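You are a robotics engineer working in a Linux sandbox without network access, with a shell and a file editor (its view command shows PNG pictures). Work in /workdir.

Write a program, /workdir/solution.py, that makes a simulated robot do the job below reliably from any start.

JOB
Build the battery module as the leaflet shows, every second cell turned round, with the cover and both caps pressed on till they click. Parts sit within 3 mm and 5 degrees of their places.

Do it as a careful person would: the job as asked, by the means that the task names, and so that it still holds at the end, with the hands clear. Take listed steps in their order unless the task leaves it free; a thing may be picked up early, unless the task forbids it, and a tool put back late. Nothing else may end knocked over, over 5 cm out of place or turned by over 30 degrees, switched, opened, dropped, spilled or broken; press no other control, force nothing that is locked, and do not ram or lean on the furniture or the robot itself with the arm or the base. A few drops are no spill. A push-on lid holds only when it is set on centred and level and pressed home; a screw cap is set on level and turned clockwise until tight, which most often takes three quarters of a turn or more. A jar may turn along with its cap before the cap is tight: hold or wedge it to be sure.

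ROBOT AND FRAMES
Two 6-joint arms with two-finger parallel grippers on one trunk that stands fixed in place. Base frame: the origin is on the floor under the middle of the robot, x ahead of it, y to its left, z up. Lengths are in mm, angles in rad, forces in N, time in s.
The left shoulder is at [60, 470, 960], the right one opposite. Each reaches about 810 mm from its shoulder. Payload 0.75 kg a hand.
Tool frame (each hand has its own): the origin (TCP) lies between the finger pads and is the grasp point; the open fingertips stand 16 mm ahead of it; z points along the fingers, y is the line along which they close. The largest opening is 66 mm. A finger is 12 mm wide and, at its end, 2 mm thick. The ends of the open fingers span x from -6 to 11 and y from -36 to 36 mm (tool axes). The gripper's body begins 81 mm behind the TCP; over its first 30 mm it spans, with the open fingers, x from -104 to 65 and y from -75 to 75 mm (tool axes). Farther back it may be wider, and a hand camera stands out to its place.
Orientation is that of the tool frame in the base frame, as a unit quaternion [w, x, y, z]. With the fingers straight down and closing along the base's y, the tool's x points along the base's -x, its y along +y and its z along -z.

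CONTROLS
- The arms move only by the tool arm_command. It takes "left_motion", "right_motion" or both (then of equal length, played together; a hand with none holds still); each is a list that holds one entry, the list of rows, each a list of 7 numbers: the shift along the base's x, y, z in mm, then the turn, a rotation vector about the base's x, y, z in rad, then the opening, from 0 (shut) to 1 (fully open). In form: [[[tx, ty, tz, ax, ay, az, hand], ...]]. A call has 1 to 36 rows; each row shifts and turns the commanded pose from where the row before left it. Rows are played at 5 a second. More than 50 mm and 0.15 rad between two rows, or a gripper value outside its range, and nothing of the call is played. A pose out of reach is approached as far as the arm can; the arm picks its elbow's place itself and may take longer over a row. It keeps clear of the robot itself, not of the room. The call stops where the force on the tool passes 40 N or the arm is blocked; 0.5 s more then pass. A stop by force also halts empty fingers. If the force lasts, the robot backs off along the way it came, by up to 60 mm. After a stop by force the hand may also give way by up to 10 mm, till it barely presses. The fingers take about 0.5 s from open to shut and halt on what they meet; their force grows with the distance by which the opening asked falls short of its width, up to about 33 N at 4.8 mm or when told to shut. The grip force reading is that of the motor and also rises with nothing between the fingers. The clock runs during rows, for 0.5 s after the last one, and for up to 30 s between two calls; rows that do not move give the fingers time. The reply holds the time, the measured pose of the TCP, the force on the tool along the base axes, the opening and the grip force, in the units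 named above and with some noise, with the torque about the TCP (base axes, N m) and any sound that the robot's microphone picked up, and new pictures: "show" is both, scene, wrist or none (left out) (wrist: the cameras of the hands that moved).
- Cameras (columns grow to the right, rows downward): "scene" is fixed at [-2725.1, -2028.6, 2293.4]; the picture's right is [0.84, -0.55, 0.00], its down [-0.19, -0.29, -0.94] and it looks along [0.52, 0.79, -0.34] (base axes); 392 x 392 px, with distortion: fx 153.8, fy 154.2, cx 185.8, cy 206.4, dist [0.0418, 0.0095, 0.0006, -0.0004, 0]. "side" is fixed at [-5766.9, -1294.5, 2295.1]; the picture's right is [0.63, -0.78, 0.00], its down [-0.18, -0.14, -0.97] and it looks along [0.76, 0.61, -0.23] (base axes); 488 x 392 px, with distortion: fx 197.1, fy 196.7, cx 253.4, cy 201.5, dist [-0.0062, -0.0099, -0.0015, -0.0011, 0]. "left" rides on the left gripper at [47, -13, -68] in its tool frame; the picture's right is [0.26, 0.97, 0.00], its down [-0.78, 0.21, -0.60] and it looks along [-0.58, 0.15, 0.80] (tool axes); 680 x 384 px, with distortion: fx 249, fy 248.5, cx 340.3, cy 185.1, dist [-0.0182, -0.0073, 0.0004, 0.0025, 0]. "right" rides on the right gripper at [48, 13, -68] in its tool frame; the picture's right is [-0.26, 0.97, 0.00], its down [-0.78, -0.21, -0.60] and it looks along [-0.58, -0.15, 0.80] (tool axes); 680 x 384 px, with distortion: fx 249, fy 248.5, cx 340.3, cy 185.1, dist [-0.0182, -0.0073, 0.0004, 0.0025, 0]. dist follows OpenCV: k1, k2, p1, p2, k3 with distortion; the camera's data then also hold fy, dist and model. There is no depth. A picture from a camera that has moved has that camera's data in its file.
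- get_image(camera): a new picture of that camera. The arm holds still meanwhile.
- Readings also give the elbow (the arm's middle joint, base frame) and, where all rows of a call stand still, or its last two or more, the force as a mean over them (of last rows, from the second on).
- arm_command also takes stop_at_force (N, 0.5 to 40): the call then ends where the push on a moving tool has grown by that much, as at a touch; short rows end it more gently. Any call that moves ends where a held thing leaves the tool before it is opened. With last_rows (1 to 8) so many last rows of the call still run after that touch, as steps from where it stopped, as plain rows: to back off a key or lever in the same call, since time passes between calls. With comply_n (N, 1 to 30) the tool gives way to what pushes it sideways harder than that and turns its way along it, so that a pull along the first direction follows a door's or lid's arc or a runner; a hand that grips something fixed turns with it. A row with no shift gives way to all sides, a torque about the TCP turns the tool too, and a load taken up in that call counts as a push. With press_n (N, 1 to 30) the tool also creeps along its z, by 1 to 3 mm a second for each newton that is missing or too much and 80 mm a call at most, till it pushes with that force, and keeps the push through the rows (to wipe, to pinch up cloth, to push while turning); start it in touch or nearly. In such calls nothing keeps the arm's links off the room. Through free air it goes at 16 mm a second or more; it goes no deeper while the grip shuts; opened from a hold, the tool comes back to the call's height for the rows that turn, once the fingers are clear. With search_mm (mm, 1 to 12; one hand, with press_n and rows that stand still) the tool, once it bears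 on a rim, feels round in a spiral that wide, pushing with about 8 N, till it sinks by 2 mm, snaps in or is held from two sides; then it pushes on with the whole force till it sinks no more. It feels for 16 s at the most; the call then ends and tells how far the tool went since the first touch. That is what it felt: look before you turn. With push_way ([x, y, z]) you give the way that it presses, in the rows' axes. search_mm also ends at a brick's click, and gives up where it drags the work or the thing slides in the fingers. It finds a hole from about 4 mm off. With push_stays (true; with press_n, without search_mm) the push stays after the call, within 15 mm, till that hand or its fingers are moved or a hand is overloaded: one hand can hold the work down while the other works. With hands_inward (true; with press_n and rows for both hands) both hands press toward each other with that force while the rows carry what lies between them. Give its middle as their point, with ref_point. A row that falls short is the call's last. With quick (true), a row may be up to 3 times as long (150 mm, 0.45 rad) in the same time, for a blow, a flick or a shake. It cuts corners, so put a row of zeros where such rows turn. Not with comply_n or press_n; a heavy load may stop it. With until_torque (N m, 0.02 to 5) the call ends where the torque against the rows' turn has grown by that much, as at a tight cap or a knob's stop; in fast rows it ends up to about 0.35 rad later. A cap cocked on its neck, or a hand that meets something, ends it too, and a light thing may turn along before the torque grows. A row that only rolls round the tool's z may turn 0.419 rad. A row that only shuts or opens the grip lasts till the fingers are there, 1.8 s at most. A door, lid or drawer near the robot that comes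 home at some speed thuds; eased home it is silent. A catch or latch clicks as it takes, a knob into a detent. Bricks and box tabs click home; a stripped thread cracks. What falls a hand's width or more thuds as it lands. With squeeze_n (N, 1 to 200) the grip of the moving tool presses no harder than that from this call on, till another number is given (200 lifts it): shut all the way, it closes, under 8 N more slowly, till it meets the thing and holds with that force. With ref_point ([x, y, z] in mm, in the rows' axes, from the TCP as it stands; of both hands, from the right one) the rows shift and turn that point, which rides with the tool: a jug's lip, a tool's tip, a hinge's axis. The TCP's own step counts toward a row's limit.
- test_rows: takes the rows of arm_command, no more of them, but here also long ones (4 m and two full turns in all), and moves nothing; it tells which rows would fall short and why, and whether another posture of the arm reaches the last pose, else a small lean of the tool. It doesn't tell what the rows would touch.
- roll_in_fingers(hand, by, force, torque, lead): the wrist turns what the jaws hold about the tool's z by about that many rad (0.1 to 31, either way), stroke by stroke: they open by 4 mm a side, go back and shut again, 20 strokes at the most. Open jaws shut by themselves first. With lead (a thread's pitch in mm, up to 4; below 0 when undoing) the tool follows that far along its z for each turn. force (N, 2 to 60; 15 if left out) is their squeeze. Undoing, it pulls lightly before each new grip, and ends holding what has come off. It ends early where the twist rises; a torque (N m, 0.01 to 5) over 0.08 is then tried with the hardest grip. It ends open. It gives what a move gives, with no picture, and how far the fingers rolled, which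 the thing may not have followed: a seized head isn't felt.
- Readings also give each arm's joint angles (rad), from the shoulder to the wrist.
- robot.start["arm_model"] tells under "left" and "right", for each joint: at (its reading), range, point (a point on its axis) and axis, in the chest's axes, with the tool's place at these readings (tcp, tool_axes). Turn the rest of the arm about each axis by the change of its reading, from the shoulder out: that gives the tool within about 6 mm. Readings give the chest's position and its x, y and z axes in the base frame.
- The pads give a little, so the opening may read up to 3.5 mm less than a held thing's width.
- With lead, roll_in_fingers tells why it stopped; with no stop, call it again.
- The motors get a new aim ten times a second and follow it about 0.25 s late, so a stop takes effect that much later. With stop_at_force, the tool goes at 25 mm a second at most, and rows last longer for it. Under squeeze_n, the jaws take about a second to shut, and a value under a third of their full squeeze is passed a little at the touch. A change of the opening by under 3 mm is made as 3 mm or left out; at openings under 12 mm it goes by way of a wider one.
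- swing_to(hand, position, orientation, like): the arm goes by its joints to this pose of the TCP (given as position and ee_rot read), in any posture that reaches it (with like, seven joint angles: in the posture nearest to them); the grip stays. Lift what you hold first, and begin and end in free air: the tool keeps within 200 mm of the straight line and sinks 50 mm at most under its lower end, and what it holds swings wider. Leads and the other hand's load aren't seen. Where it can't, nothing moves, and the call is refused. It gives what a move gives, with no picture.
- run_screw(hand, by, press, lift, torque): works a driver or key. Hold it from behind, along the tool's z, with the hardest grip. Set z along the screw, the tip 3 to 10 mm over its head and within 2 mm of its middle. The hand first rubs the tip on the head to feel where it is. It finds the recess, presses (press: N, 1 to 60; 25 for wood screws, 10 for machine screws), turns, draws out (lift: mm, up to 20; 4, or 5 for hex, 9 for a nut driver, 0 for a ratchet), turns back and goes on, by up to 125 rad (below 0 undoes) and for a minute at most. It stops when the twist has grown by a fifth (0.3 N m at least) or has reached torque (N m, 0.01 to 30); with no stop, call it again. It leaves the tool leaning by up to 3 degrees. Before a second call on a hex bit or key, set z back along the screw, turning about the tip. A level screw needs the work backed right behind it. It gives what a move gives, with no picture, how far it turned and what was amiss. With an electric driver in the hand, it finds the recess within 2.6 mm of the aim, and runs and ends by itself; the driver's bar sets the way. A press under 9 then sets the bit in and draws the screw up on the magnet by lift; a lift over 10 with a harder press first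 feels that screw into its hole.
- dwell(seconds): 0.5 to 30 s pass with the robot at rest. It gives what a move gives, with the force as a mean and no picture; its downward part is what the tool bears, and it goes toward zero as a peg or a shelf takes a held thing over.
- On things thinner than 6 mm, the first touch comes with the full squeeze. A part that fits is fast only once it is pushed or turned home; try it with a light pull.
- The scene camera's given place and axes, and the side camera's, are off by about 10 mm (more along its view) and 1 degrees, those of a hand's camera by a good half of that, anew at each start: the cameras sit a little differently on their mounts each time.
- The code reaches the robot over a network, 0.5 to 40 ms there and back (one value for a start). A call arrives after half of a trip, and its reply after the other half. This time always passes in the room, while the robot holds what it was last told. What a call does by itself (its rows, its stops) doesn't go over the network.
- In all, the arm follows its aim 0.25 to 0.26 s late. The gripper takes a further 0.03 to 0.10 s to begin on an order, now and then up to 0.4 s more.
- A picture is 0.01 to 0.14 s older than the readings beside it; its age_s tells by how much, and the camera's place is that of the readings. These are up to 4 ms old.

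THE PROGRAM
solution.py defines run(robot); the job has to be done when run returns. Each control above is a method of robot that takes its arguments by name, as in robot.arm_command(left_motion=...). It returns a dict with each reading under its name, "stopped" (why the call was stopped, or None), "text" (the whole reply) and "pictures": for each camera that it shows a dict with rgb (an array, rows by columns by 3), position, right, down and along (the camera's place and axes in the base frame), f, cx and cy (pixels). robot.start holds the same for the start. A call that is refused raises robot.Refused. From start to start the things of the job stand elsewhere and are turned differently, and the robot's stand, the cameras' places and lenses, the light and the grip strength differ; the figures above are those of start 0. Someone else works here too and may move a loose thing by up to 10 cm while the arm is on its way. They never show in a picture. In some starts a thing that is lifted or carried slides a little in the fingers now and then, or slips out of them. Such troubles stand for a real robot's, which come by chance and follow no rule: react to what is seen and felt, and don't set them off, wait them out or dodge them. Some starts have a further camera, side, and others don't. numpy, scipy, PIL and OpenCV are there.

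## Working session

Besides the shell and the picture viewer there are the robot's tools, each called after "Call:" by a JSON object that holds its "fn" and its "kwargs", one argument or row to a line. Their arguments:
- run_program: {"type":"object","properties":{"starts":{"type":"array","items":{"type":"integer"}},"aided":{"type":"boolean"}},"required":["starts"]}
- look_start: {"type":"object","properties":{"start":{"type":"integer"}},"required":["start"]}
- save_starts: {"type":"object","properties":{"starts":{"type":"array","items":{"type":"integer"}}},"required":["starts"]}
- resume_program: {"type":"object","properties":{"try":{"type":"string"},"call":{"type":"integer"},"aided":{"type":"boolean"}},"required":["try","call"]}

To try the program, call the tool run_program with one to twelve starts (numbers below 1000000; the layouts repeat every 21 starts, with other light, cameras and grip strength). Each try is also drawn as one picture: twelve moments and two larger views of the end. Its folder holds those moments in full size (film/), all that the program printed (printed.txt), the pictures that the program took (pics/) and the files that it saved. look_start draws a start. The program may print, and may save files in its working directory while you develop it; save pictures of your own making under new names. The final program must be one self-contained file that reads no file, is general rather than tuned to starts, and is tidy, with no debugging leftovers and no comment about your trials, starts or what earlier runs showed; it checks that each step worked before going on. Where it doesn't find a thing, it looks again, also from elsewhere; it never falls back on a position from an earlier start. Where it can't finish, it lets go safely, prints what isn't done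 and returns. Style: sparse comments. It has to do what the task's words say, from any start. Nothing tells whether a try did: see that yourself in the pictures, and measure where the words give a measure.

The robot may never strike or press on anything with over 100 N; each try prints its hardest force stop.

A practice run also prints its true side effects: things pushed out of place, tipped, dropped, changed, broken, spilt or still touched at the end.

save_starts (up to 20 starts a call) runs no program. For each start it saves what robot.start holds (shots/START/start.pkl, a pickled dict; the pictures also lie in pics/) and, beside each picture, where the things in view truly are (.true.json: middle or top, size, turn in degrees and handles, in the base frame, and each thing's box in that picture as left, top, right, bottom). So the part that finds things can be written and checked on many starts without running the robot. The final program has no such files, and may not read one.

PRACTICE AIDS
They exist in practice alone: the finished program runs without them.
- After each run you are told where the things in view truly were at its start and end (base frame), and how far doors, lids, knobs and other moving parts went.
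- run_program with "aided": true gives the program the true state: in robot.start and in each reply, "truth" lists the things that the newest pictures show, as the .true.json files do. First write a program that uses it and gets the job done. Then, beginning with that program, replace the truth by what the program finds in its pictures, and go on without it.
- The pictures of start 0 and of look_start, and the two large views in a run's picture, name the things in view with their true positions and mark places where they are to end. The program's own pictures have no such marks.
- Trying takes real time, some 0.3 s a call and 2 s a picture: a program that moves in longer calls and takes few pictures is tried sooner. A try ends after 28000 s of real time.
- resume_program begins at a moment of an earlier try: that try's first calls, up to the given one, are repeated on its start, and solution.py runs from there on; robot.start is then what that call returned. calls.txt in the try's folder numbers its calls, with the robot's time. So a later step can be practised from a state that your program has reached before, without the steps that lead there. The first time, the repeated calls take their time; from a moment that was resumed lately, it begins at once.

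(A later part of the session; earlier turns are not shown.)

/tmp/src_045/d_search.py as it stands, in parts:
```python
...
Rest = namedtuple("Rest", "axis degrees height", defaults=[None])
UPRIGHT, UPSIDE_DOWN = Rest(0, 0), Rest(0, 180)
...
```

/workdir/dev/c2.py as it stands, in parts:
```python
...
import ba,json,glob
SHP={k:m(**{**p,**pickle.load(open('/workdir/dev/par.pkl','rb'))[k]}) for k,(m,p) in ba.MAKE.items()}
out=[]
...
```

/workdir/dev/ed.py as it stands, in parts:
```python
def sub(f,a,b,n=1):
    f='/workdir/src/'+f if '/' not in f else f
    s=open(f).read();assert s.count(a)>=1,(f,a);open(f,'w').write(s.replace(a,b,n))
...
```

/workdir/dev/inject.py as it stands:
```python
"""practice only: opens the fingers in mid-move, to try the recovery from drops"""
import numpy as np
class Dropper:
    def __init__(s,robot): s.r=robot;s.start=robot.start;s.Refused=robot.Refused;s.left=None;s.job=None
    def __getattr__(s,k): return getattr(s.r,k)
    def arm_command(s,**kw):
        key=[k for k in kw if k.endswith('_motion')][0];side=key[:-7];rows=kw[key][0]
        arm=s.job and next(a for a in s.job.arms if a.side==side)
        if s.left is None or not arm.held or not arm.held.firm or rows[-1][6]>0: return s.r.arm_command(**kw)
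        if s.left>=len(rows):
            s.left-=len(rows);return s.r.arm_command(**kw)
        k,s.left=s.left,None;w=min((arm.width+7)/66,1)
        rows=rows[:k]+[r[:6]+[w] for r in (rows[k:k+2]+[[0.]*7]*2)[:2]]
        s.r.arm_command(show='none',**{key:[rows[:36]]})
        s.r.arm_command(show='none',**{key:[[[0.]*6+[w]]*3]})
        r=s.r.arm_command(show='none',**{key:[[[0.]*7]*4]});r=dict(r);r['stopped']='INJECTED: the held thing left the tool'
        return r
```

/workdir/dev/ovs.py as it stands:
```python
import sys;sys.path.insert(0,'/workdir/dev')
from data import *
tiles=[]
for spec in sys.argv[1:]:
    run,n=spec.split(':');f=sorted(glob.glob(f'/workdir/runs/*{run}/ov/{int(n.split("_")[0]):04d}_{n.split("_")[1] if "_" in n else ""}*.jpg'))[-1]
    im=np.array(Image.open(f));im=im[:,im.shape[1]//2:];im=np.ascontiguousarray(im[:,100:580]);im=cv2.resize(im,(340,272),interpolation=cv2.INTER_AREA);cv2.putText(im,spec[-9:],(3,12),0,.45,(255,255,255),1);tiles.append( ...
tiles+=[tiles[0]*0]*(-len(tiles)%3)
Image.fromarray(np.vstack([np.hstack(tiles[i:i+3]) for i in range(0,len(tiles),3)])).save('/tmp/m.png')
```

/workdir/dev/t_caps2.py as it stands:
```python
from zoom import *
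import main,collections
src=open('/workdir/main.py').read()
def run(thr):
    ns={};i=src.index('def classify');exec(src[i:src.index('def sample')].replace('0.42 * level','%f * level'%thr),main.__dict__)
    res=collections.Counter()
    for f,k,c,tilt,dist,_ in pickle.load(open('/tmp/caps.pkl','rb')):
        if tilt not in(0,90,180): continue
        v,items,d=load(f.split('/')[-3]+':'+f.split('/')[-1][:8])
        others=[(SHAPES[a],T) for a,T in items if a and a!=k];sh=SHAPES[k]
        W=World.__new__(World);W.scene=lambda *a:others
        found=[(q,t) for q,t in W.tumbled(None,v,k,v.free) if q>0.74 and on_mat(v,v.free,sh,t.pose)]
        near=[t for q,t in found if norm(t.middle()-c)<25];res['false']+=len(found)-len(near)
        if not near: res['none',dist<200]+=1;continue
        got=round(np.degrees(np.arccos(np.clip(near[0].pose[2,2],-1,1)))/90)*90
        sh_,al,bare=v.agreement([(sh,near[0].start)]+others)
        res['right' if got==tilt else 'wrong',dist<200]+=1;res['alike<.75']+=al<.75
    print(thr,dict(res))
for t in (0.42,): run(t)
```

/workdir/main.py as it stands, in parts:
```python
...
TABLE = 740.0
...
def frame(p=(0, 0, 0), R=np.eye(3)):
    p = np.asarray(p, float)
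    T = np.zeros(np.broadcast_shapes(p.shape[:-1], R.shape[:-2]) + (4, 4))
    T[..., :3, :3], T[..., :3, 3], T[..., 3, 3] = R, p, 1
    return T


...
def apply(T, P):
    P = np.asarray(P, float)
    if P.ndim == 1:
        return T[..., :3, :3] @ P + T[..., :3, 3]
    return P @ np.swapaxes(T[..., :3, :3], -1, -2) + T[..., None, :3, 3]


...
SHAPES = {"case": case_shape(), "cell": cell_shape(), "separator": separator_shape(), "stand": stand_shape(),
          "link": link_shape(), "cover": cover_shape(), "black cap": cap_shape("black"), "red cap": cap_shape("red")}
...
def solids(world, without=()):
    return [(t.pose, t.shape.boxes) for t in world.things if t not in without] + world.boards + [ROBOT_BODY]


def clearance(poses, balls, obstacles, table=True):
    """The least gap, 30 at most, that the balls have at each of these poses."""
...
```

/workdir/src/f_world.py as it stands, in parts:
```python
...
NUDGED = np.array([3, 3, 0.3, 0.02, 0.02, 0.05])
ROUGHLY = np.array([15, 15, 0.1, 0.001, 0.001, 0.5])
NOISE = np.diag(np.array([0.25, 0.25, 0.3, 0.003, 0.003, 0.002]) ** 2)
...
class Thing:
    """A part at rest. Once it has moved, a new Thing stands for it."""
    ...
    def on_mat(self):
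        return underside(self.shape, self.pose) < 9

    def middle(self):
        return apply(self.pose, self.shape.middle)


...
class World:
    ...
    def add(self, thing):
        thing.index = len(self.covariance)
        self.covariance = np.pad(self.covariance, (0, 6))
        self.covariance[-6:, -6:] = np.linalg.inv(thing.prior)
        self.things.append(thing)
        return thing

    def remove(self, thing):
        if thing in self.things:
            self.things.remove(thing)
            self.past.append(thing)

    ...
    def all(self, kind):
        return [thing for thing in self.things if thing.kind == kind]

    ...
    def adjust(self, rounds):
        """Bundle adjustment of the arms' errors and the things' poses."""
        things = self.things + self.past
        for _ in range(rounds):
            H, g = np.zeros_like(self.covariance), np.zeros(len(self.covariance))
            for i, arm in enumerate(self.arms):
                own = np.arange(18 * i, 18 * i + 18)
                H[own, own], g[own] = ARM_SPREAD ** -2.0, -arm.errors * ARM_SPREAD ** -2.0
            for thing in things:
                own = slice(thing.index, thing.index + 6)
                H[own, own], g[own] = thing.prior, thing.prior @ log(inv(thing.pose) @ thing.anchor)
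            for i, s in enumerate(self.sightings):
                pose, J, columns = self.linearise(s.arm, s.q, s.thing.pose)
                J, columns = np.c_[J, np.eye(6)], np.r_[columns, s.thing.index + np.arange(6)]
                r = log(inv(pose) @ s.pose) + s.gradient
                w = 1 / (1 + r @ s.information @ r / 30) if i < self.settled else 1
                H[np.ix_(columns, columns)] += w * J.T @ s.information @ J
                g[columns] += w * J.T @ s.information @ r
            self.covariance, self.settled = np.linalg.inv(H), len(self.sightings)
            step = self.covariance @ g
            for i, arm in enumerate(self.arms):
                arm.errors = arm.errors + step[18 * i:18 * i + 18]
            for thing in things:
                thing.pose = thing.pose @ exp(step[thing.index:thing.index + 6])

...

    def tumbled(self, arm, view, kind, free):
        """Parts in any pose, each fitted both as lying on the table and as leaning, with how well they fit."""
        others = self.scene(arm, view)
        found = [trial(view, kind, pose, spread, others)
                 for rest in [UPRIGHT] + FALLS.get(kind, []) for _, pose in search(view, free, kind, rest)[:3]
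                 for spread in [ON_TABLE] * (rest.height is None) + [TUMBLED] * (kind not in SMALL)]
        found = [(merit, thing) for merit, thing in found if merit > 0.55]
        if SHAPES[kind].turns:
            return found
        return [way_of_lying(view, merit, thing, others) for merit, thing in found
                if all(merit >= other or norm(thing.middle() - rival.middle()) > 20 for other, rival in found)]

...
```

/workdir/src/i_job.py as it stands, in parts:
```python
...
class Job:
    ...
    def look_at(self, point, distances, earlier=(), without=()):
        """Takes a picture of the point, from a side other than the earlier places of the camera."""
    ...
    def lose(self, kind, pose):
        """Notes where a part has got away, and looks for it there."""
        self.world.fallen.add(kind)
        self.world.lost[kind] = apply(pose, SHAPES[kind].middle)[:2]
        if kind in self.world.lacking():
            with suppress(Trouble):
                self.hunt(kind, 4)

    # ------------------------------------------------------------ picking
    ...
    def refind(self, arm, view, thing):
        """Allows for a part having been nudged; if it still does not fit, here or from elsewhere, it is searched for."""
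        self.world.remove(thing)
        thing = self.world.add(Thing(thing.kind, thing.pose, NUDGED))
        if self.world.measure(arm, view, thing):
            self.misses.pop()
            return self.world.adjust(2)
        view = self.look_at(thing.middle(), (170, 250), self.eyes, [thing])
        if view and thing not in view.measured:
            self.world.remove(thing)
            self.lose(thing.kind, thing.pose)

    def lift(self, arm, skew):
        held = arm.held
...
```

```bash
cd /workdir; cat src/b_shapes.py src/d_search.py
```

```text
# ---------------------------------------------------------------- shapes of the parts

PAINT = dict(mat=(70, 145, 108), blue=(38, 105, 205), red=(215, 55, 50), black=(38, 38, 40), white=(225, 225, 225),
             vent=(105, 105, 108), steel=(140, 140, 138), case=(160, 160, 160), floor=(190, 190, 195),
             wood=(185, 105, 45), yellow=(230, 215, 95), orange=(245, 140, 55), copper=(170, 95, 48),
             cover=(95, 98, 110), handle=(75, 78, 88), pit=(35, 60, 45), ring=(55, 55, 60), hole=(12, 12, 12))
PAINTS = list(PAINT)
PITCH, POST = 33.0, 30.0


def hull(points, paint):
    points = np.asarray(points, float)
    solid, faces, seen = ConvexHull(points), [], []
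    for plane in solid.equations:
        if all(np.abs(plane - other).max() > 1e-4 for other in seen):
            seen.append(plane)
            V = points[solid.vertices]
            V = V[np.abs(V @ plane[:3] + plane[3]) < 1e-4]
            D = V - V.mean(0)
            faces.append((V[np.argsort(np.arctan2(D @ np.cross(plane[:3], D[0]), D @ D[0]))], paint))
    return faces


def corners(x0, x1, y0, y1, z0, z1):
    return np.array(list(itertools.product((x0, x1), (y0, y1), (z0, z1))), float)


def box(x0, x1, y0, y1, z0, z1, paint):
    return hull(corners(x0, x1, y0, y1, z0, z1), paint)


def stack(levels, paint):
    return hull([(a * x, b * y, z) for x, y, z in levels for a in (1, -1) for b in (1, -1)], paint)


def circle(x, y, z, r, n):
    a = np.arange(n) * 2 * np.pi / n
    return np.c_[x + r * np.cos(a), y + r * np.sin(a), np.full(n, z)]


def lathe(x, levels, paint, n):
    return hull(np.vstack([circle(x, 0, z, r, n) for r, z in levels]), paint)


def patch(x0, x1, y0, y1, z, paint):
    return [(np.array([(x0, y0, z), (x1, y0, z), (x1, y1, z), (x0, y1, z)], float), paint)]


def sticker(x0, y0, x1, y1, z0, z1, paint):
    return [(np.array([(x0, y0, z0), (x0, y0, z1), (x1, y1, z1), (x1, y1, z0)], float), paint)]


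class Shape:
    """Flat faces to draw, and boxes to keep clear of. The origin is the middle of the foot."""

    def __init__(self, faces, boxes, turns):
        self.vertices = np.vstack([V for V, _ in faces])
        self.cuts = np.cumsum([0] + [len(V) for V, _ in faces])
        normals = np.array([np.cross(V, np.roll(V, -1, 0)).sum(0) for V, _ in faces])
        self.normals = normals / norm(normals)[:, None]
        self.paints = np.array([PAINTS.index(paint) for _, paint in faces])
        self.boxes = np.array(boxes, float).reshape(-1, 3, 2)
        self.turns = turns  # how many yaws look alike; 0: all
        self.low, self.high = self.vertices.min(0), self.vertices.max(0)
        self.middle = (self.low + self.high) / 2


def case_shape():
    faces = patch(-48, 48, -66, 66, 4.2, "floor") + box(-59.2, 59.2, -99.3, 99.3, -8, 0, "case")
    boxes = [(-59, 59, -100, 100, -8, 0), (-59, 59, -82, 82, 0, 10), (-46, 46, -64, 64, 0, 23)]
    for s in (1, -1):
        end = [(72, 0), (72, 98.4), (70.4, 100), (66, 100), (63.8, 97.8), (63.8, 0)]
        faces += hull([(x, s * y, z) for x in (-49.5, 49.5) for y, z in end], "case")
        side = [(49.5, 0), (49.5, 61.2), (49.2, 61.2), (47.2, 59.2), (47.2, 0)]
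        faces += hull([(s * x, y, z) for y in (-64, 64) for x, z in side], "case")
        faces += box(s * 49.5, s * 59, -81.7, 81.7, 0, 10, "wood") + box(-59, 59, s * 72, s * 81.7, 0, 10, "wood")
        boxes += [(-49.5, 49.5, s * 68 - 4, s * 68 + 4, 0, 100), (s * 48 - 1.5, s * 48 + 1.5, -64, 64, 0, 61)]
    for y in (-PITCH, 0, PITCH):
        faces += box(-47.2, 47.2, y - 1.5, y + 1.5, 0, 23.2, "black")
    for k in range(4):
        y = (1.5 - k) * PITCH
        faces += sticker(-49.7, y - 12, -49.7, y + 12, 33.9, 56.1, "red" if k % 2 else "black")
        faces += sticker(-49.8, y - 6.5, -49.8, y + 6.5, 43.5, 46.5, "white")
        faces += sticker(-49.8, y - 1.5, -49.8, y + 1.5, 38.5, 51.5, "white") * (k % 2)
    return Shape(faces, boxes, 1)


def cell_shape():
    faces = stack([(45, 14, 0), (45, 14, 92.5), (43.5, 12.5, 94)], "blue") + box(-43.6, 43.6, -12.6, 12.6, 94, 95, "white")
    faces += patch(-8, 8, -4.5, 4.5, 95.2, "vent")
    boxes = [(-45, 45, -14, 14, 0, 96)]
    for s, paint in ((1, "red"), (-1, "black")):
        faces += box(s * 17, s * 43.1, -12.2, 12.2, 95, 96.1, paint) + lathe(s * POST, [(6.6, 96), (6.6, 98.7)], paint, 16)
        faces += [(circle(s * POST, 0, 98.8, 6.6, 16), "steel")]
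        faces += lathe(s * POST, [(3.2, 98.8), (3.2, 109.5), (1.6, 110.8)], "steel", 8)
        faces += sticker(-s * 30.4, s * 14.1, s * 30.4, s * 14.1, 46.3, 77.1, "white")
        boxes.append((s * POST - 3, s * POST + 3, -3, 3, 96, 111))
    return Shape(faces, boxes, 1)


def separator_shape():
    faces = box(-44.5, 44.5, -1.5, 1.5, 0, 74.3, "yellow")
    faces += stack([(12, 1.5, 74.3), (12, 1.5, 90.5), (9.3, 1.5, 93.2)], "yellow")
    return Shape(faces, [(-44.5, 44.5, -1.5, 1.5, 0, 74.3), (-12, 12, -1.5, 1.5, 74, 93)], 2)


def stand_shape():
    faces = box(-35, 35, -85, 85, 0, 5.8, "wood")
    for y, s in itertools.product((-60, 0, 60), (1, -1)):
        faces += box(-34.7, 34.7, y + s * 2, y + s * 9.2, 5.8, 30, "wood")
    return Shape(faces, [(-35, 35, -85, 85, 0, 30)], 2)


def link_shape():
    faces = stack([(8.1, 9, 3), (8.1, 9, 14.5), (6.6, 7.5, 16)], "orange")
    for s in (1, -1):
        faces += box(0, s * 26, -9, 9, 0, 3, "copper") + [(circle(s * PITCH / 2, 0, 3.05, 4.2, 12), "pit")]
    return Shape(faces, [(-26, 26, -9, 9, 0, 3), (-8, 8, -9, 9, 3, 16)], 2)


def cover_shape():
    faces = box(-53.5, 53.5, -76, 76, 0, 33, "cover") + patch(21.7, 44.2, -50.3, 50.3, 33.2, "white")
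    faces += stack([(4, 28, 33), (7, 25, 33), (4, 28, 48), (7, 25, 48), (4, 25, 51)], "handle")
    for s, ring in ((1, "ring"), (-1, "red")):
        for radius, z, paint in ((16.5, 33.2, ring), (8.3, 33.22, "cover"), (7.1, 33.24, "hole")):
            faces.append((circle(-POST, s * 1.5 * PITCH, z, radius, 24), paint))
    return Shape(faces, [(-53.5, 53.5, -76, 76, 0, 33), (-7, 7, -28, 28, 33, 51)], 1)


def cap_shape(paint):
    faces = lathe(0, [(11.95, 5.8), (11.95, 19.9), (10, 22)], paint, 20) + lathe(0, [(5.8, 0), (6.6, 0.6), (6.6, 5.8)], paint, 16)
    return Shape(faces, [(-10.5, 10.5, -10.5, 10.5, 0, 22)], 0)


def joined(shape, others):
    faces = [(apply(T, s.vertices[a:b]), PAINTS[paint]) for s, T in [(shape, frame())] + others
             for a, b, paint in zip(s.cuts, s.cuts[1:], s.paints)]
    return Shape(faces, shape.boxes, shape.turns)


SHAPES = {"case": case_shape(), "cell": cell_shape(), "separator": separator_shape(), "stand": stand_shape(),
          "link": link_shape(), "cover": cover_shape(), "black cap": cap_shape("black"), "red cap": cap_shape("red")}
RACK = [planar(0, y, 6) for y in (-60, 0, 60)]
SHAPES["rack"] = joined(SHAPES["stand"], [(SHAPES["separator"], T) for T in RACK])

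# Edges of a finger in the tool frame, with y counted from its pad.
FINGER = np.array([[(8.87, 2.27, 16), (20.12, 26.28, -40)], [(-0.78, -0.08, 16), (8.87, -0.08, 16)],
                   [(-29.29, 7.83, -62), (-0.78, -0.12, 16)]])
KNUCKLE = np.array([(x, y, z) for y in (5, 28) for x, z in ((20, -38), (27, -44), (30, -52), (29, -62))]
                   + [(-29, 8, -62), (-29, 20, -62)], float)
# ---------------------------------------------------------------- searching a picture

# Per kind: how many there are, the grid step of the search, and the hues that must be near.
KINDS = {"case": (1, 7, [ORANGE]), "rack": (1, 7, [YELLOW]), "cover": (1, 7, [RED, WHITE]), "cell": (4, 5, [BLUE]),
         "separator": (3, 4, [YELLOW]), "stand": (1, 7, [ORANGE]), "link": (3, 3, [ORANGE]),
         "red cap": (1, 3, [RED]), "black cap": (1, 3, [DARK])}
SMALL = ("link", "red cap", "black cap")
HEIGHT = {"case": 8.0, "separator": 6.0}
# How a part can come to rest: turned by degrees about an axis, and so high over the table if it leans on something.
Rest = namedtuple("Rest", "axis degrees height", defaults=[None])
UPRIGHT, UPSIDE_DOWN = Rest(0, 0), Rest(0, 180)
FALLS = {"cell": [Rest(0, 90), Rest(1, 90), Rest(0, 25, 0), Rest(0, 55, 0), Rest(0, 110, 0), Rest(1, 25, 0), Rest(1, 60, 0)],
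         "separator": [Rest(0, 90), Rest(0, 40, 24), Rest(0, 68, 0), Rest(0, 110, 0)], "link": [Rest(0, 90), UPSIDE_DOWN],
         "red cap": [Rest(1, 90), UPSIDE_DOWN], "black cap": [Rest(1, 90), UPSIDE_DOWN]}
AREA = np.array([(170.0, -900.0), (1000.0, 750.0)])
BEARINGS, ELEVATIONS = 16, np.radians([30, 52, 75])


def rest_pose(kind, rest):
    """A part's pose over the table's origin."""
    if rest == UPRIGHT:
        return planar(0, 0, TABLE + HEIGHT.get(kind, 0.0))
    shape, R = SHAPES[kind], turn(rest.axis, np.radians(rest.degrees))
    return frame(np.r_[-(R @ shape.middle)[:2], TABLE + (rest.height or 0) - (shape.vertices @ R[2]).min()], R)


def at_rest(shape, pose):
    """The pose into which a part settles when it is let go on the table."""
    axis = np.abs(pose[2, :3]).argmax()
    lean = np.cross(pose[:3, axis] * np.sign(pose[2, axis]), UP)
    R = Rotation.from_rotvec(lean / np.sinc(np.arcsin(norm(lean)) / np.pi)).as_matrix() @ pose[:3, :3]
    return frame(np.r_[(apply(pose, shape.middle) - R @ shape.middle)[:2], TABLE - (shape.vertices @ R[2]).min()], R)


def underside(shape, pose):
    """How high over the table a part's lowest point is."""
    return apply(pose, shape.vertices)[:, 2].min() - TABLE


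@lru_cache(None)
def templates(kind, rest):
    """For each way of looking at a part: points on it and just beside it, and the hues that suit them."""
    shape, T = SHAPES[kind], rest_pose(kind, rest)
    middle, size = apply(T, shape.middle), norm(shape.high - shape.low)
    lens, rng = Lens(36000 / size, 36000 / size, 80, 80, 160, 160), np.random.default_rng(0)
    rim = int(np.clip(600 / size, 4, 14))
    beside = np.where(SUITS[np.unique(shape.paints[shape.paints != PAINTS.index("pit")])].max(0) > 0.5, 0.1, 0.5)
    beside[GREEN] = 1
    hidden = 0.75 * (np.arange(8) == YELLOW) * (kind == "stand")
    points, suits = [], []
    for bearing, elevation in itertools.product(np.arange(BEARINGS) * 2 * np.pi / BEARINGS, ELEVATIONS):
        R = turn(2, bearing) @ turn(1, -np.pi / 2 - elevation)
        camera = frame(middle - 300 * R[:, 2], R)
        depth, index, faces = lens.draw([(shape, inv(camera) @ T)], (0, 0), (160, 160), 1)
        paint = faces[index, 1].astype(int)
        weight = (paint > 0) / np.sqrt(np.bincount(paint.ravel())[paint] + 200)
        inside = rng.choice(paint.size, 72, p=weight.ravel() / weight.sum())
        gap = cv2.distanceTransform(np.uint8(paint == 0), cv2.DIST_L2, 3)
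        outside = rng.choice(np.flatnonzero((gap > 0.6 * rim) & (gap <= rim)), 48)
        depth = np.where(paint > 0, depth, cv2.dilate(depth, np.ones((2 * rim + 3,) * 2, np.uint8)))
        order = rng.permutation(120)
        chosen = np.r_[inside, outside][order]
        u = np.c_[chosen % 160, chosen // 160].astype(float)
        points.append(apply(camera, lens.ray(u) / depth.ravel()[chosen, None]))
        suits.append(np.vstack([SUITS[paint.ravel()[inside]], np.tile(beside, (48, 1))])[order])
    return np.float32(points), np.float32(np.maximum(suits, hidden))


def score(view, hues, kind, rest, places, count):
    """How well the hues (8: hidden) suit a part at each of these places (x, y, yaw)."""
    points, suits = templates(kind, rest)
    suits = np.dstack([suits, np.full(suits.shape[:2], 0.42, np.float32)])
    to_camera, scores = np.float32(inv(view.pose)), []
    for part in np.array_split(np.float32(places), len(places) * count // 200000 + 1):
        d = view.pose[:2, 3] - part[:, :2]
        bearing = np.rint((np.arctan2(d[:, 1], d[:, 0]) - part[:, 2]) * BEARINGS / 2 / np.pi).astype(int) % BEARINGS
        elevation = np.arctan2(view.pose[2, 3] - TABLE - 30, norm(d))
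        way = bearing * len(ELEVATIONS) + np.abs(elevation[:, None] - ELEVATIONS).argmin(1)
        T = to_camera @ np.float32(frame(np.c_[part[:, :2], np.zeros(len(part))], turn(2, part[:, 2])))
        u = np.clip(np.rint(view.pixel(apply(T, points[way, :count]))), 0, view.size - 1).astype(int)
        scores.append(suits[way[:, None], np.arange(count), hues[u[..., 1], u[..., 0]]].mean(1))
    return np.concatenate(scores)


def search(view, free, kind, rest=UPRIGHT):
    """Likely poses of a part in the free pixels, best first."""
    shape, (_, step, needed), T = SHAPES[kind], KINDS[kind], rest_pose(kind, rest)
    hues = np.where(free, view.hues, 8)
    hues[[0, -1]] = hues[:, [0, -1]] = 8
    grid = np.stack(np.meshgrid(*(np.arange(*AREA[:, k], step) for k in (0, 1)), indexing="ij"), -1)
    P = apply(inv(view.pose), np.dstack([grid, np.full(grid.shape[:2], apply(T, shape.middle)[2])]))
    u = np.clip(np.rint(view.pixel(P)), 0, view.size - 1).astype(int)
    seen = np.where((P[..., 2] > 40) & (norm(P) < 750), hues[u[..., 1], u[..., 0]], 8)
    size = norm(np.ptp(apply(T, shape.vertices), axis=0)[:2])
    seeds = cv2.dilate(np.uint8((seen != GREEN) & (seen != 8)), np.ones((3, 3), np.uint8)) > 0
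    for hue in needed + [GREEN]:
        seeds &= cv2.blur(np.float32(seen == hue), (int(size / step) + 3,) * 2) > (0.1 if hue == GREEN else 0.008)
    if not seeds.any():
        return []
    turns = 1 if rest.degrees % 180 else shape.turns
    sweep = 2 * np.pi / turns if turns else 0.1
    yaws = np.arange(-0.4, 0.41, 0.1) if kind == "case" else np.arange(0, sweep, 2.2 * step / size)
    places = np.array([np.c_[grid[seeds], np.full(seeds.sum(), yaw)] for yaw in yaws]).reshape(-1, 3)
    places = places[np.argsort(-score(view, hues, kind, rest, places, 16))[:4000]]
    scores, found = score(view, hues, kind, rest, places, 120), []
    while len(found) < 6 and scores.max() > 0.62:
        place = places[scores.argmax()]
        for scale in (0.6, 0.3):
            near = place + np.mgrid[-2:3, -2:3, -2:3].reshape(3, -1).T * scale * np.array([step, step, 1.6 * step / size])
            fine = score(view, hues, kind, rest, near, 120)
            place = near[fine.argmax()]
        found.append((fine.max(), planar(place[0], place[1], 0, place[2] * (turns > 0)) @ T))
        scores[norm(places[:, :2] - place[:2]) < max(18, 0.3 * size)] = 0
    return sorted(found, key=lambda f: -f[0])


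def on_mat(view, free, shape, pose):
    """Whether the mat shows all round a small part."""
    x, y, _ = apply(pose, shape.middle)
    u = view.pixel(apply(inv(view.pose), circle(x, y, TABLE, norm(shape.high - shape.low) / 2 + 12, 40)))
    u = np.rint(u[((u > 0) & (u < view.size - 1)).all(1)]).astype(int)
    hues = view.hues[u[:, 1], u[:, 0]][free[u[:, 1], u[:, 0]]]
    return len(hues) > 12 and (hues == GREEN).mean() > 0.68
```

```bash
cd /workdir/dev; cat t_seps.py; cat sol_std.py sol_drop.py; python3 - <<'E'
from ed import *
sub('i_job.py','''        for thing in things:
            self.look_at(thing.middle(), (170, 250), self.eyes, [thing])
        if not any(''','''        for thing in things:
            self.confirm(thing)
        if not any(''')
sub('i_job.py','''            return self.world.adjust(2)
        view = self.look_at(thing.middle(), (170, 250), self.eyes, [thing])
        if view and thing not in view.measured:
''','''            return self.world.adjust(2)
        self.confirm(thing)

    def confirm(self, thing):
        view = thing in self.world.things and self.look_at(thing.middle(), (170, 250), self.eyes, [thing])
        if view and thing not in view.measured:
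''')
sub('i_job.py','''        self.world.fallen.add(kind)
        self.world.lost[kind] = apply(pose, SHAPES[kind].middle)[:2]
''','''        self.world.fallen.add(kind)
        self.world.lost[kind] = apply(pose, SHAPES[kind].middle)[:2]
        for stand in self.world.all("stand") * (kind == "separator"):
            self.world.remove(stand)
            self.world.add(Thing("stand", stand.pose, SHOVED))
''')
sub('f_world.py','''ROUGHLY = ''','''SHOVED = np.array([8, 8, 0.1, 0.001, 0.001, 0.1])
ROUGHLY = ''')
E
python3 build.py
```

```text
from zoom import *
import main,time
res=[];t0=time.time()
for f,c,tilt,dist in pickle.load(open('/tmp/seps.pkl','rb')):
    spec=f.split('/')[-3]+':'+f.split('/')[-1][:8];v,items,d=load(spec);sh=SHAPES['separator']
    truth=[np.array(o['centre']) for o in d['truth'] if KIND.get(o['name'])=='separator']
    W=World.__new__(World);W.things=[Thing(k,v.pose@T) for k,T in items if k]
    W.things=[t for t in W.things if t.kind!='separator' or t.upright() and min(norm(t.middle()-p) for p in truth)<14 and norm(t.middle()-c)>15]
    class A: held=None
    found=sorted([(q,t) for q,t in W.tumbled(A,v,'separator',W.unexplained(A,v,True)) if q>0.74],key=lambda a:-a[0])
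    r='none'
    if found:
        q,t=found[0];P=v.pose@t.start;e=norm(apply(P,sh.middle)-c);a=np.degrees(np.arccos(P[2,2]))
        r=('ok' if e<14 and abs(a-tilt)<9 else 'WRONG')+' %.2f %.0fmm %.0f'%(q,e,a)
    res.append(r.split()[0])
    if r[:2]!='ok' or os.environ.get('V'): print(spec[:-4],'z %.0f tilt %d d %.0f'%(c[2],tilt,dist),r)
import collections;print(collections.Counter(res),time.time()-t0)
import sys
sys.path.insert(0,'/workdir/dev')
from shim import *
def run(robot):
    job,S,resumed=begin(robot)
    try:
        if not resumed: job.survey()
        dbg('lacking',job.world.lacking(),[b[0][:3,3] for b in job.world.boards])
        for step in job.steps:
            if not step.done: job.achieve(step)
        job.leave()
        dbg('FINISHED');print('finished')
    except Exception: dbg(traceback.format_exc());print(traceback.format_exc()[-40:])
import sys
sys.path.insert(0,'/workdir/dev')
from shim import *
from inject import Dropper
ODDS={'cell':.22,'separator':.4,'link':.25,'cover':.2,'red cap':.7,'black cap':.7}
def run(robot):
    D=Dropper(robot);job,S,resumed=begin(D);D.job=job
    rng=np.random.default_rng(int(os.getcwd().split('_start')[-1]));stuck=[]
    if not resumed: job.survey()
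    dbg('lacking',job.world.lacking())
    for step in job.steps:
        if step.done or any(not s.done for s in step.on): continue
        D.left=int(rng.integers(4,30)) if rng.random()<ODDS[step.kind] else None
        try: job.achieve(step)
        except Exception as e:
            dbg('STUCK',str(e) if isinstance(e,Stuck) else traceback.format_exc());stuck.append(step.name);D.left=None;job.leave()
            if len(stuck)>1: break
    job.leave()
    dbg('FINISHED',stuck);print('finished',stuck)
```

```bash
cd /workdir/dev; python3 t_seps.py; grep -n "separator" ../runs/045_start2113/log.txt | tail -8 | cut -c1-200
```

```text
041_start130:0203 z 771 tilt 90 d 230 none
041_start133:0225 z 757 tilt 90 d 185 none
041_start133:0235 z 757 tilt 90 d 183 none
045_start2109:0212 z 782 tilt 35 d 186 none
045_start2109:0219 z 782 tilt 35 d 224 WRONG 0.81 25mm 39
045_start2109:0253 z 782 tilt 35 d 169 none
045_start2109:0267 z 780 tilt 40 d 192 none
045_start2109:0274 z 780 tilt 40 d 288 WRONG 0.85 24mm 40
045_start2111:0227 z 786 tilt 9 d 202 none
045_start2111:0232 z 786 tilt 9 d 166 none
045_start2113:0289 z 771 tilt 90 d 196 none
045_start2113:0291 z 771 tilt 90 d 199 WRONG 1.10 41mm 90
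045_start2113:0293 z 771 tilt 90 d 164 none
045_start2113:0295 z 771 tilt 90 d 212 none
Counter({'ok': 36, 'none': 11, 'WRONG': 3}) 76.21175408363342
161:314 hunt separator (570.0 -705.0) True
162:316 hunt separator (420.0 -395.0) True
163:318 hunt separator (745.0 -320.0) True
164:320 hunt separator (680.0 -715.0) True
165:322 hunt separator (450.0 -695.0) True
166:324 hunt separator (745.0 -105.0) True
167:324 STUCK no separator found
321:597 FINISHED ['separator 3']
```

```bash
cd /workdir/dev; python3 - <<'E'
from ed import *
sub('d_search.py','''"separator": [Rest(0, 90), Rest(0, 40, 24), Rest(0, 68, 0), Rest(0, 110, 0)], "link": [Rest(0, 90), UPSIDE_DOWN],
         "red cap"''','''"separator": [Rest(0, 90), Rest(0, 90, 30), Rest(0, 90, 14), Rest(0, 40, 24), Rest(0, 36, 3), Rest(0, 68, 0), Rest(0, 110, 0)],
         "link": [Rest(0, 90), UPSIDE_DOWN], "red cap"''')
E
python3 build.py; python3 t_seps.py; python3 zoom.py separator 130 045_start2113:0289 045_start2113:0293 041_start133:0225 045_start2109:0212 045_start2109:0253 045_start2111:0227 2>&1 | tail -3
```

```text
038_start101:0127 z 741 tilt 90 d 297 WRONG 0.83 26mm 87
041_start133:0235 z 757 tilt 90 d 183 none
045_start2109:0253 z 782 tilt 35 d 169 none
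045_start2111:0227 z 786 tilt 9 d 202 none
045_start2111:0232 z 786 tilt 9 d 166 none
045_start2113:0289 z 771 tilt 90 d 196 none
045_start2113:0291 z 771 tilt 90 d 199 WRONG 1.10 41mm 90
045_start2113:0293 z 771 tilt 90 d 164 none
045_start2113:0295 z 771 tilt 90 d 212 none
Counter({'ok': 41, 'none': 7, 'WRONG': 2}) 113.5435643196106
               ~~~~~~~~~~^^^^^^^^^^^^^^^^^^^^^^^^^^^^^^^^^^^^^^^^^^^^^^^^^^^^^^^^^^^^^^
cv2.error: OpenCV(4.12.0) /io/opencv/modules/imgproc/src/resize.cpp:4208: error: (-215:Assertion failed) !ssize.empty() in function 'resize'
```

```bash
cd /workdir/dev; cat zoom.py | head -30; python3 ovs.py 045_start2113:289 045_start2113:291 045_start2113:293 045_start2113:295 2>&1 | tail -3
```

```text
"""zoom.py KIND radius RUN:n_tag ...  -> /tmp/m.png : raw and overlay crops round the part of that kind nearest to the camera"""
import sys;sys.path.insert(0,'/workdir/dev')
from data import *
def load(spec):
    run,n=spec.split(':');f=sorted(glob.glob(f'/workdir/runs/*{run}/ov/{int(n.split("_")[0]):04d}_{n.split("_")[1] if "_" in n else ""}*.pkl'))[-1]
    d=pickle.load(open(f,'rb'));v=View(d['picture']);v.pose=d['pose'];v.free=np.unpackbits(d['free'])[:v.free.size].reshape(v.free.shape)>0
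    return v,[(k,T) for k,T in d['items']],d
if __name__=='__main__':
    tiles=[];kind=sys.argv[1];S=int(os.environ.get('S',160))
    for spec in sys.argv[3:]:
        v,items,d=load(spec);c=[T for k,T in items if k and kind in k and T[2,3]>0]
        k=[k for k in SHAPES if kind in k][0]
        P=min((apply(T,SHAPES[k].middle) for T in c),key=lambda P:norm(P)*(1+norm(P[:2])/P[2])) if c else np.array([0,0,200.])
        r=int(float(sys.argv[2])*v.focal[0]/P[2]);u=v.pixel(P).astype(int);row=[]
        for im,sc in ((np.uint8(np.clip(255*(v.image/255.)**(0.55 if 'black' in kind else 1),0,255)),1),(overlay(v,[(SHAPES[k],T) for k,T in items if k],2)[::-1,::-1],2)):
            R=r*sc;im=np.pad(im,((R,R),(R,R),(0,0)))[u[1]*sc:u[1]*sc+2*R,u[0]*sc:u[0]*sc+2*R][::-1,::-1]
            row.append(cv2.resize(np.ascontiguousarray(im),(S,S),interpolation=cv2.INTER_CUBIC))
        im=np.ascontiguousarray(np.vstack(row));cv2.putText(im,spec[-12:],(3,12),0,.4,(255,255,255),1);tiles.append(im)
    n=min(len(tiles),1000//S);tiles+=[tiles[0]*0]*(-len(tiles)%n)
    Image.fromarray(np.vstack([np.hstack(tiles[i:i+n]) for i in range(0,len(tiles),n)])).save('/tmp/m.png')
```

View /tmp/m.png

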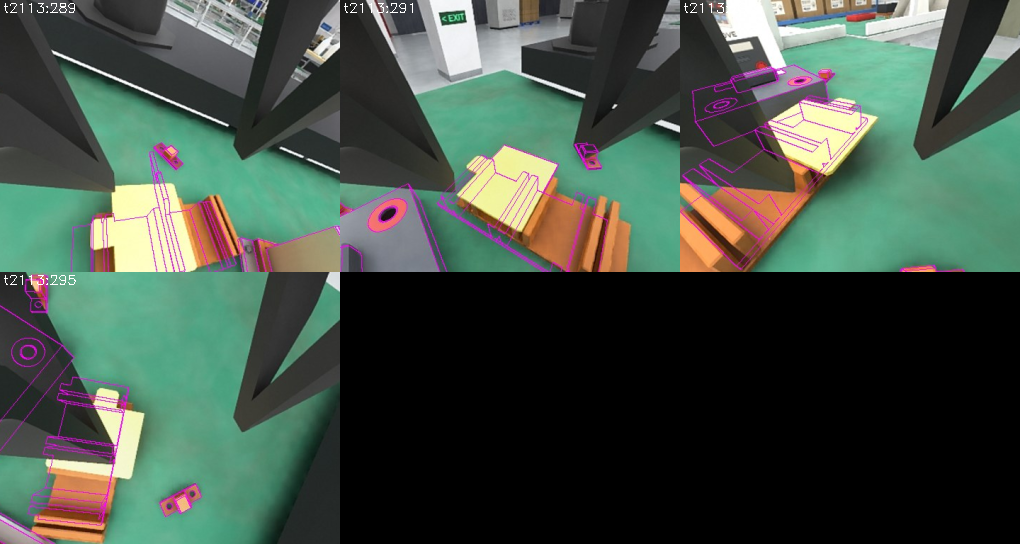

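```bash
cd /workdir; sed -n 1,140p src/g_plan.py
```

```text
# ---------------------------------------------------------------- planning

Grasp = namedtuple("Grasp", "pose width cost firm")
# A family of grasps of a part in some rest: the fingertips reach down to a height, with the pads over x
# or the tips so far ahead of the middle.
Grip = namedtuple("Grip", "headings width height cost x ahead tilt rest", defaults=[0, 0, None, 75, UPRIGHT])
Tweak = namedtuple("Tweak", "lift skew spare rise", defaults=[30])
Plan = namedtuple("Plan", "cost arm thing grasp tweak goal lift final")
# Jaws that close askew turn a part into line, which brings far parts within reach.
PICKS = [Tweak(0, 0, 8)] + [Tweak(0, s * skew, spare) for skew in (0.15, 0.3, 0.45, 0.6) for s in (1, -1) for spare in (26, 9)]
ROBOT_BODY = (frame(), np.array([[(-300, 200), (-700, 700), (500, 832)]], float))
PAD, GAZE = np.array([3.5, 0, 10]), np.array([-0.5, 0, 0.86])
WEIGHT = {"cell": 5.3}
# The ways to lay a part down for a new grasp, other than upright only.
LAYS = {"separator": [Rest(0, 90), Rest(0, -90)], "link": [UPRIGHT, Rest(0, 90), Rest(0, -90)],
        "red cap": [UPRIGHT, Rest(1, 90), Rest(1, -90)], "black cap": [UPRIGHT, Rest(1, 90), Rest(1, -90)]}
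SHAKY = 7.0  # a grasp that costs this much only serves to bring a part nearer


def finger_points():
    points = []
    for z in (16, 13, 10, 6, 2, -3, -8, -14, -20, -27, -34, -42, -52, -62):
        back, front, outer = -0.8 + 0.366 * (z - 16), 8.9 - 0.2 * (z - 16), min(2.3 - 0.43 * (z - 16), 28)
        for x in np.linspace(back, front if z > -45 else 30, 3 if z > -10 else 5):
            points += [(x, 0.1 * (16 - z), z), (x, outer, z)]
        points += [(x, outer / 2, z) for x in (back, front) if z < 4]
    return np.array(points)


FINGER_POINTS = finger_points()
BODY_BALLS = np.array([(x, y, -80, 22) for x in (-12, 12) for y in (-55, -28, 0, 28, 55)]
                      + [(0, 0, z, 42) for z in (-115, -150, -185, -215)] + [(47, y, -74, 21) for y in (-13, 13)]
                      + [(x, y, -104, 26) for x in (-50, -82) for y in (-8, 8)], float)

FOREARM_BALLS = np.array([(0, 0, -z, 36) for z in (40, 85, 130, 175)], float)


def hand_balls(width, held=None):
    """Balls (x, y, z, radius) that cover the hand and what it holds, in the tool frame."""
    points = [(FINGER_POINTS + (0, width / 2, 0)) * (1, s, 1) for s in (1, -1)]
    if held:
        points.append(apply(held.pose, part_balls(held.kind)[:, :3]))
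    points = np.vstack(points)
    return np.vstack([np.c_[points, np.zeros(len(points))], BODY_BALLS])


@lru_cache(None)
def part_balls(kind):
    return np.vstack([list(itertools.product(*(np.linspace(a, b, int((b - a) / 22) + 2) for a, b in extent), [0]))
                      for extent in SHAPES[kind].boxes])


def solids(world, without=()):
    return [(t.pose, t.shape.boxes) for t in world.things if t not in without] + world.boards + [ROBOT_BODY]


def clearance(poses, balls, obstacles, table=True):
    """The least gap, 30 at most, that the balls have at each of these poses."""
    P = np.float32(apply(poses, balls[:, :3]))
    radii = np.broadcast_to(np.float32(balls[:, 3]), P.shape[:2])
    gaps = np.minimum(P[..., 2] - TABLE - radii, 30) if table else np.full(P.shape[:2], 30.0)
    for pose, boxes in obstacles:
        Q = apply(np.float32(inv(pose)), P)
        low, high = boxes[..., 0].min(0), boxes[..., 1].max(0)
        near = (np.abs(Q - (low + high) / 2) - (high - low) / 2).max(-1) < radii + 30
        d = np.abs(Q[near][:, None] - boxes.mean(2)) - np.ptp(boxes, axis=2) / 2
        d = norm(np.maximum(d, 0)) + np.minimum(d.max(-1), 0)
        gaps[near] = np.minimum(gaps[near], d.min(1, initial=99) - radii[near])
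    return gaps.min(1)


def room(arm, q, balls, obstacles, table=True):
    return np.minimum(clearance(arm.pose(q), balls, obstacles, table), clearance(arm.forearm(q), FOREARM_BALLS, obstacles))


@lru_cache(None)
def grasps(kind):
    """Tool poses in the part's frame, with the width gripped and a cost."""
    across, along = (0, np.pi), (np.pi / 2, -np.pi / 2)
    round_about = np.arange(12) * np.pi / 6
    cap = [Grip(round_about, 24, 10), Grip(round_about, 24, 4, 2, tilt=90, rest=UPSIDE_DOWN)]
    grips = {"cell": [Grip(across, 28, 83), Grip([0], 28, 83, 1.2, -12), Grip([np.pi], 28, 83, 1.2, 12)]
             + [Grip(round_about, 6.4, 100, SHAKY, x, tilt=100) for x in (POST, -POST)],
             "separator": [Grip(across, 3, 72), Grip(across, 3, 81, 0.7), Grip(along, 24, 80, 3, ahead=4, tilt=135),
                           Grip(along, 24, 80, 5, ahead=-0.7, tilt=135)],
             "link": [Grip(across, 18.2, 5), Grip(along, 16.2, 8, 0.2), Grip(along, 16.2, 6, 2, ahead=4),
                      Grip(along, 52, 7, 3, ahead=4, tilt=90, rest=UPSIDE_DOWN)],
             "cover": [Grip(along, 14, 37), Grip(across, 56, 37, 0.5)], "red cap": cap, "black cap": cap}[kind]
    found, tips = [], FINGER_POINTS[:6] * (1, 0, 1)
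    for grip in grips:
        base = frame() if grip.rest == UPRIGHT else inv(shifted(rest_pose(kind, grip.rest), -TABLE * UP))
        for heading, tilt, flip in itertools.product(grip.headings, np.radians(range(0, grip.tilt + 1, 5)), (0, np.pi)):
            R, forward = tool_down(heading, tilt) @ turn(2, flip), turn(2, heading)[:, 0]
            p = (grip.x, 0, 0) - R @ PAD
            p[2] = grip.height - (tips @ R[2]).min()
            if grip.ahead is not None:
                p += forward * (grip.ahead - ((tips @ R.T + p) @ forward).max())
            cost = grip.cost + (tilt / 0.8) ** 2 + 1.5 * (grip.width == 3 and flip > 0)
            if not SHAPES[kind].turns:  # the camera must see a cap from the side
                cost += 8 * max(abs((base[2, :3] @ R) @ GAZE) - 0.7, 0)
            found.append((base @ frame(p, R), grip.width, cost, grip.cost < SHAKY))
    return Grasp(*map(np.array, zip(*found)))


def unspun(kind, tools):
    """Tool poses in a part's frame; round a round part they are turned so that the jaws close along its y."""
    return tools if SHAPES[kind].turns else frame(R=turn(2, np.arctan2(tools[:, 0, 1], tools[:, 1, 1]))) @ tools


def strain(q, margin=0.02):
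    """A cost for postures near the joints' limits; endless beyond them."""
    _, shoulder, elbow, roll, pitch, spin = np.moveaxis(q, -1, 0)
    soft = np.maximum([12 * (shoulder - 1.12), 4 * (1.1 - elbow), 8 * (0.8 - elbow), 3 * (0.55 - pitch),
                       4 * (pitch - 1.85), np.abs(spin) - 2.6], 0).sum(0)
    return np.where(slack(q) > margin, soft + 0.1 * roll ** 2, np.inf)


def crowding(gap, least):
    return np.where(gap > least, 0.15 * np.maximum(6 - gap, 0), np.inf)


def grasp_costs(arm, kind, G, pose, obstacles, tweaks, least, wanted=True):
    """The cost of each wanted grasp of a part at this pose, and the tweak that gives it."""
    costs, chosen = np.full(len(G.cost), np.inf), np.zeros(len(G.cost), int)
    for k, tweak in enumerate(tweaks):
        raised = shifted(pose, tweak.lift * UP)
        turned = raised @ planar(0, 0, 0, tweak.skew)
        overlap = max(-clearance(turned[None], part_balls(kind), obstacles, False)[0], 0) if tweak.skew else 0
        if overlap > 22:
            continue
        T = turned @ G.pose
        q = arm.joints(T)
        reach = strain(np.array([q, arm.joints(shifted(T, (tweak.rise - tweak.lift) * UP))]), 0.02 * np.sign(least)).max(0)
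        reach += 0.02 * tweak.lift + 5 * abs(tweak.skew) + 0.3 * overlap + 0.6 * arm.overload(q, WEIGHT.get(kind, 0))
        for width in np.unique(G.width[G.width < 40] if tweak.skew else G.width):
            todo = np.flatnonzero(wanted & (reach < costs) & (G.width == width))
            if len(todo):
                balls = hand_balls(min(width + 2 * tweak.spare, OPEN))
                own = clearance(T[todo], balls, [(raised, SHAPES[kind].boxes)], False) + 3 * (not tweak.skew)
                cost = reach[todo] + crowding(np.minimum(room(arm, q[todo], balls, obstacles), own), least)
```

```bash
cd /workdir/dev; python3 - <<'E'
from ed import *
sub('f_world.py','''        found = [(merit, thing) for merit, thing in found if merit > 0.55]
''','''        found = [(merit, thing) for merit, thing in found if merit > 0.55 and self.possible(thing)]
''')
sub('f_world.py','''    def tumbled(self''','''    def possible(self, thing):
        """Whether a part could lie so: not inside another thing, and off the table only where one bears it."""
        gap = clearance(frame(thing.middle())[None], np.zeros((1, 4)), solids(self), False)[0]
        return gap > 0 if thing.middle()[2] < TABLE + 9 else thing.on_mat() or gap < 30

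    def tumbled(self''')
sub('dev/t_seps.py'.replace('dev/','/workdir/dev/'),'W=World.__new__(World);','W=World.__new__(World);W.boards=[];')
E
sed -i 's/W=World.__new__(World);/W=World.__new__(World);W.boards=[];/' t_caps2.py; python3 build.py; python3 t_seps.py; Q=1 python3 fake.py plain 0:1 2019
```

```text
041_start133:0235 z 757 tilt 90 d 183 none
045_start2109:0253 z 782 tilt 35 d 169 none
045_start2111:0227 z 786 tilt 9 d 202 none
045_start2111:0232 z 786 tilt 9 d 166 none
045_start2113:0289 z 771 tilt 90 d 196 none
045_start2113:0291 z 771 tilt 90 d 199 WRONG 1.10 41mm 90
045_start2113:0293 z 771 tilt 90 d 164 none
045_start2113:0295 z 771 tilt 90 d 212 none
Counter({'ok': 42, 'none': 7, 'WRONG': 1}) 110.06245160102844
```

```bash
cd /workdir; cp dev/sol_std.py solution.py; rm -rf /tmp/src_046; cp -r src /tmp/src_046; df -h /workdir | tail -1; du -sh runs
```

```text
/dev/vda        252G   24G   58G  29% /
22G	runs
```

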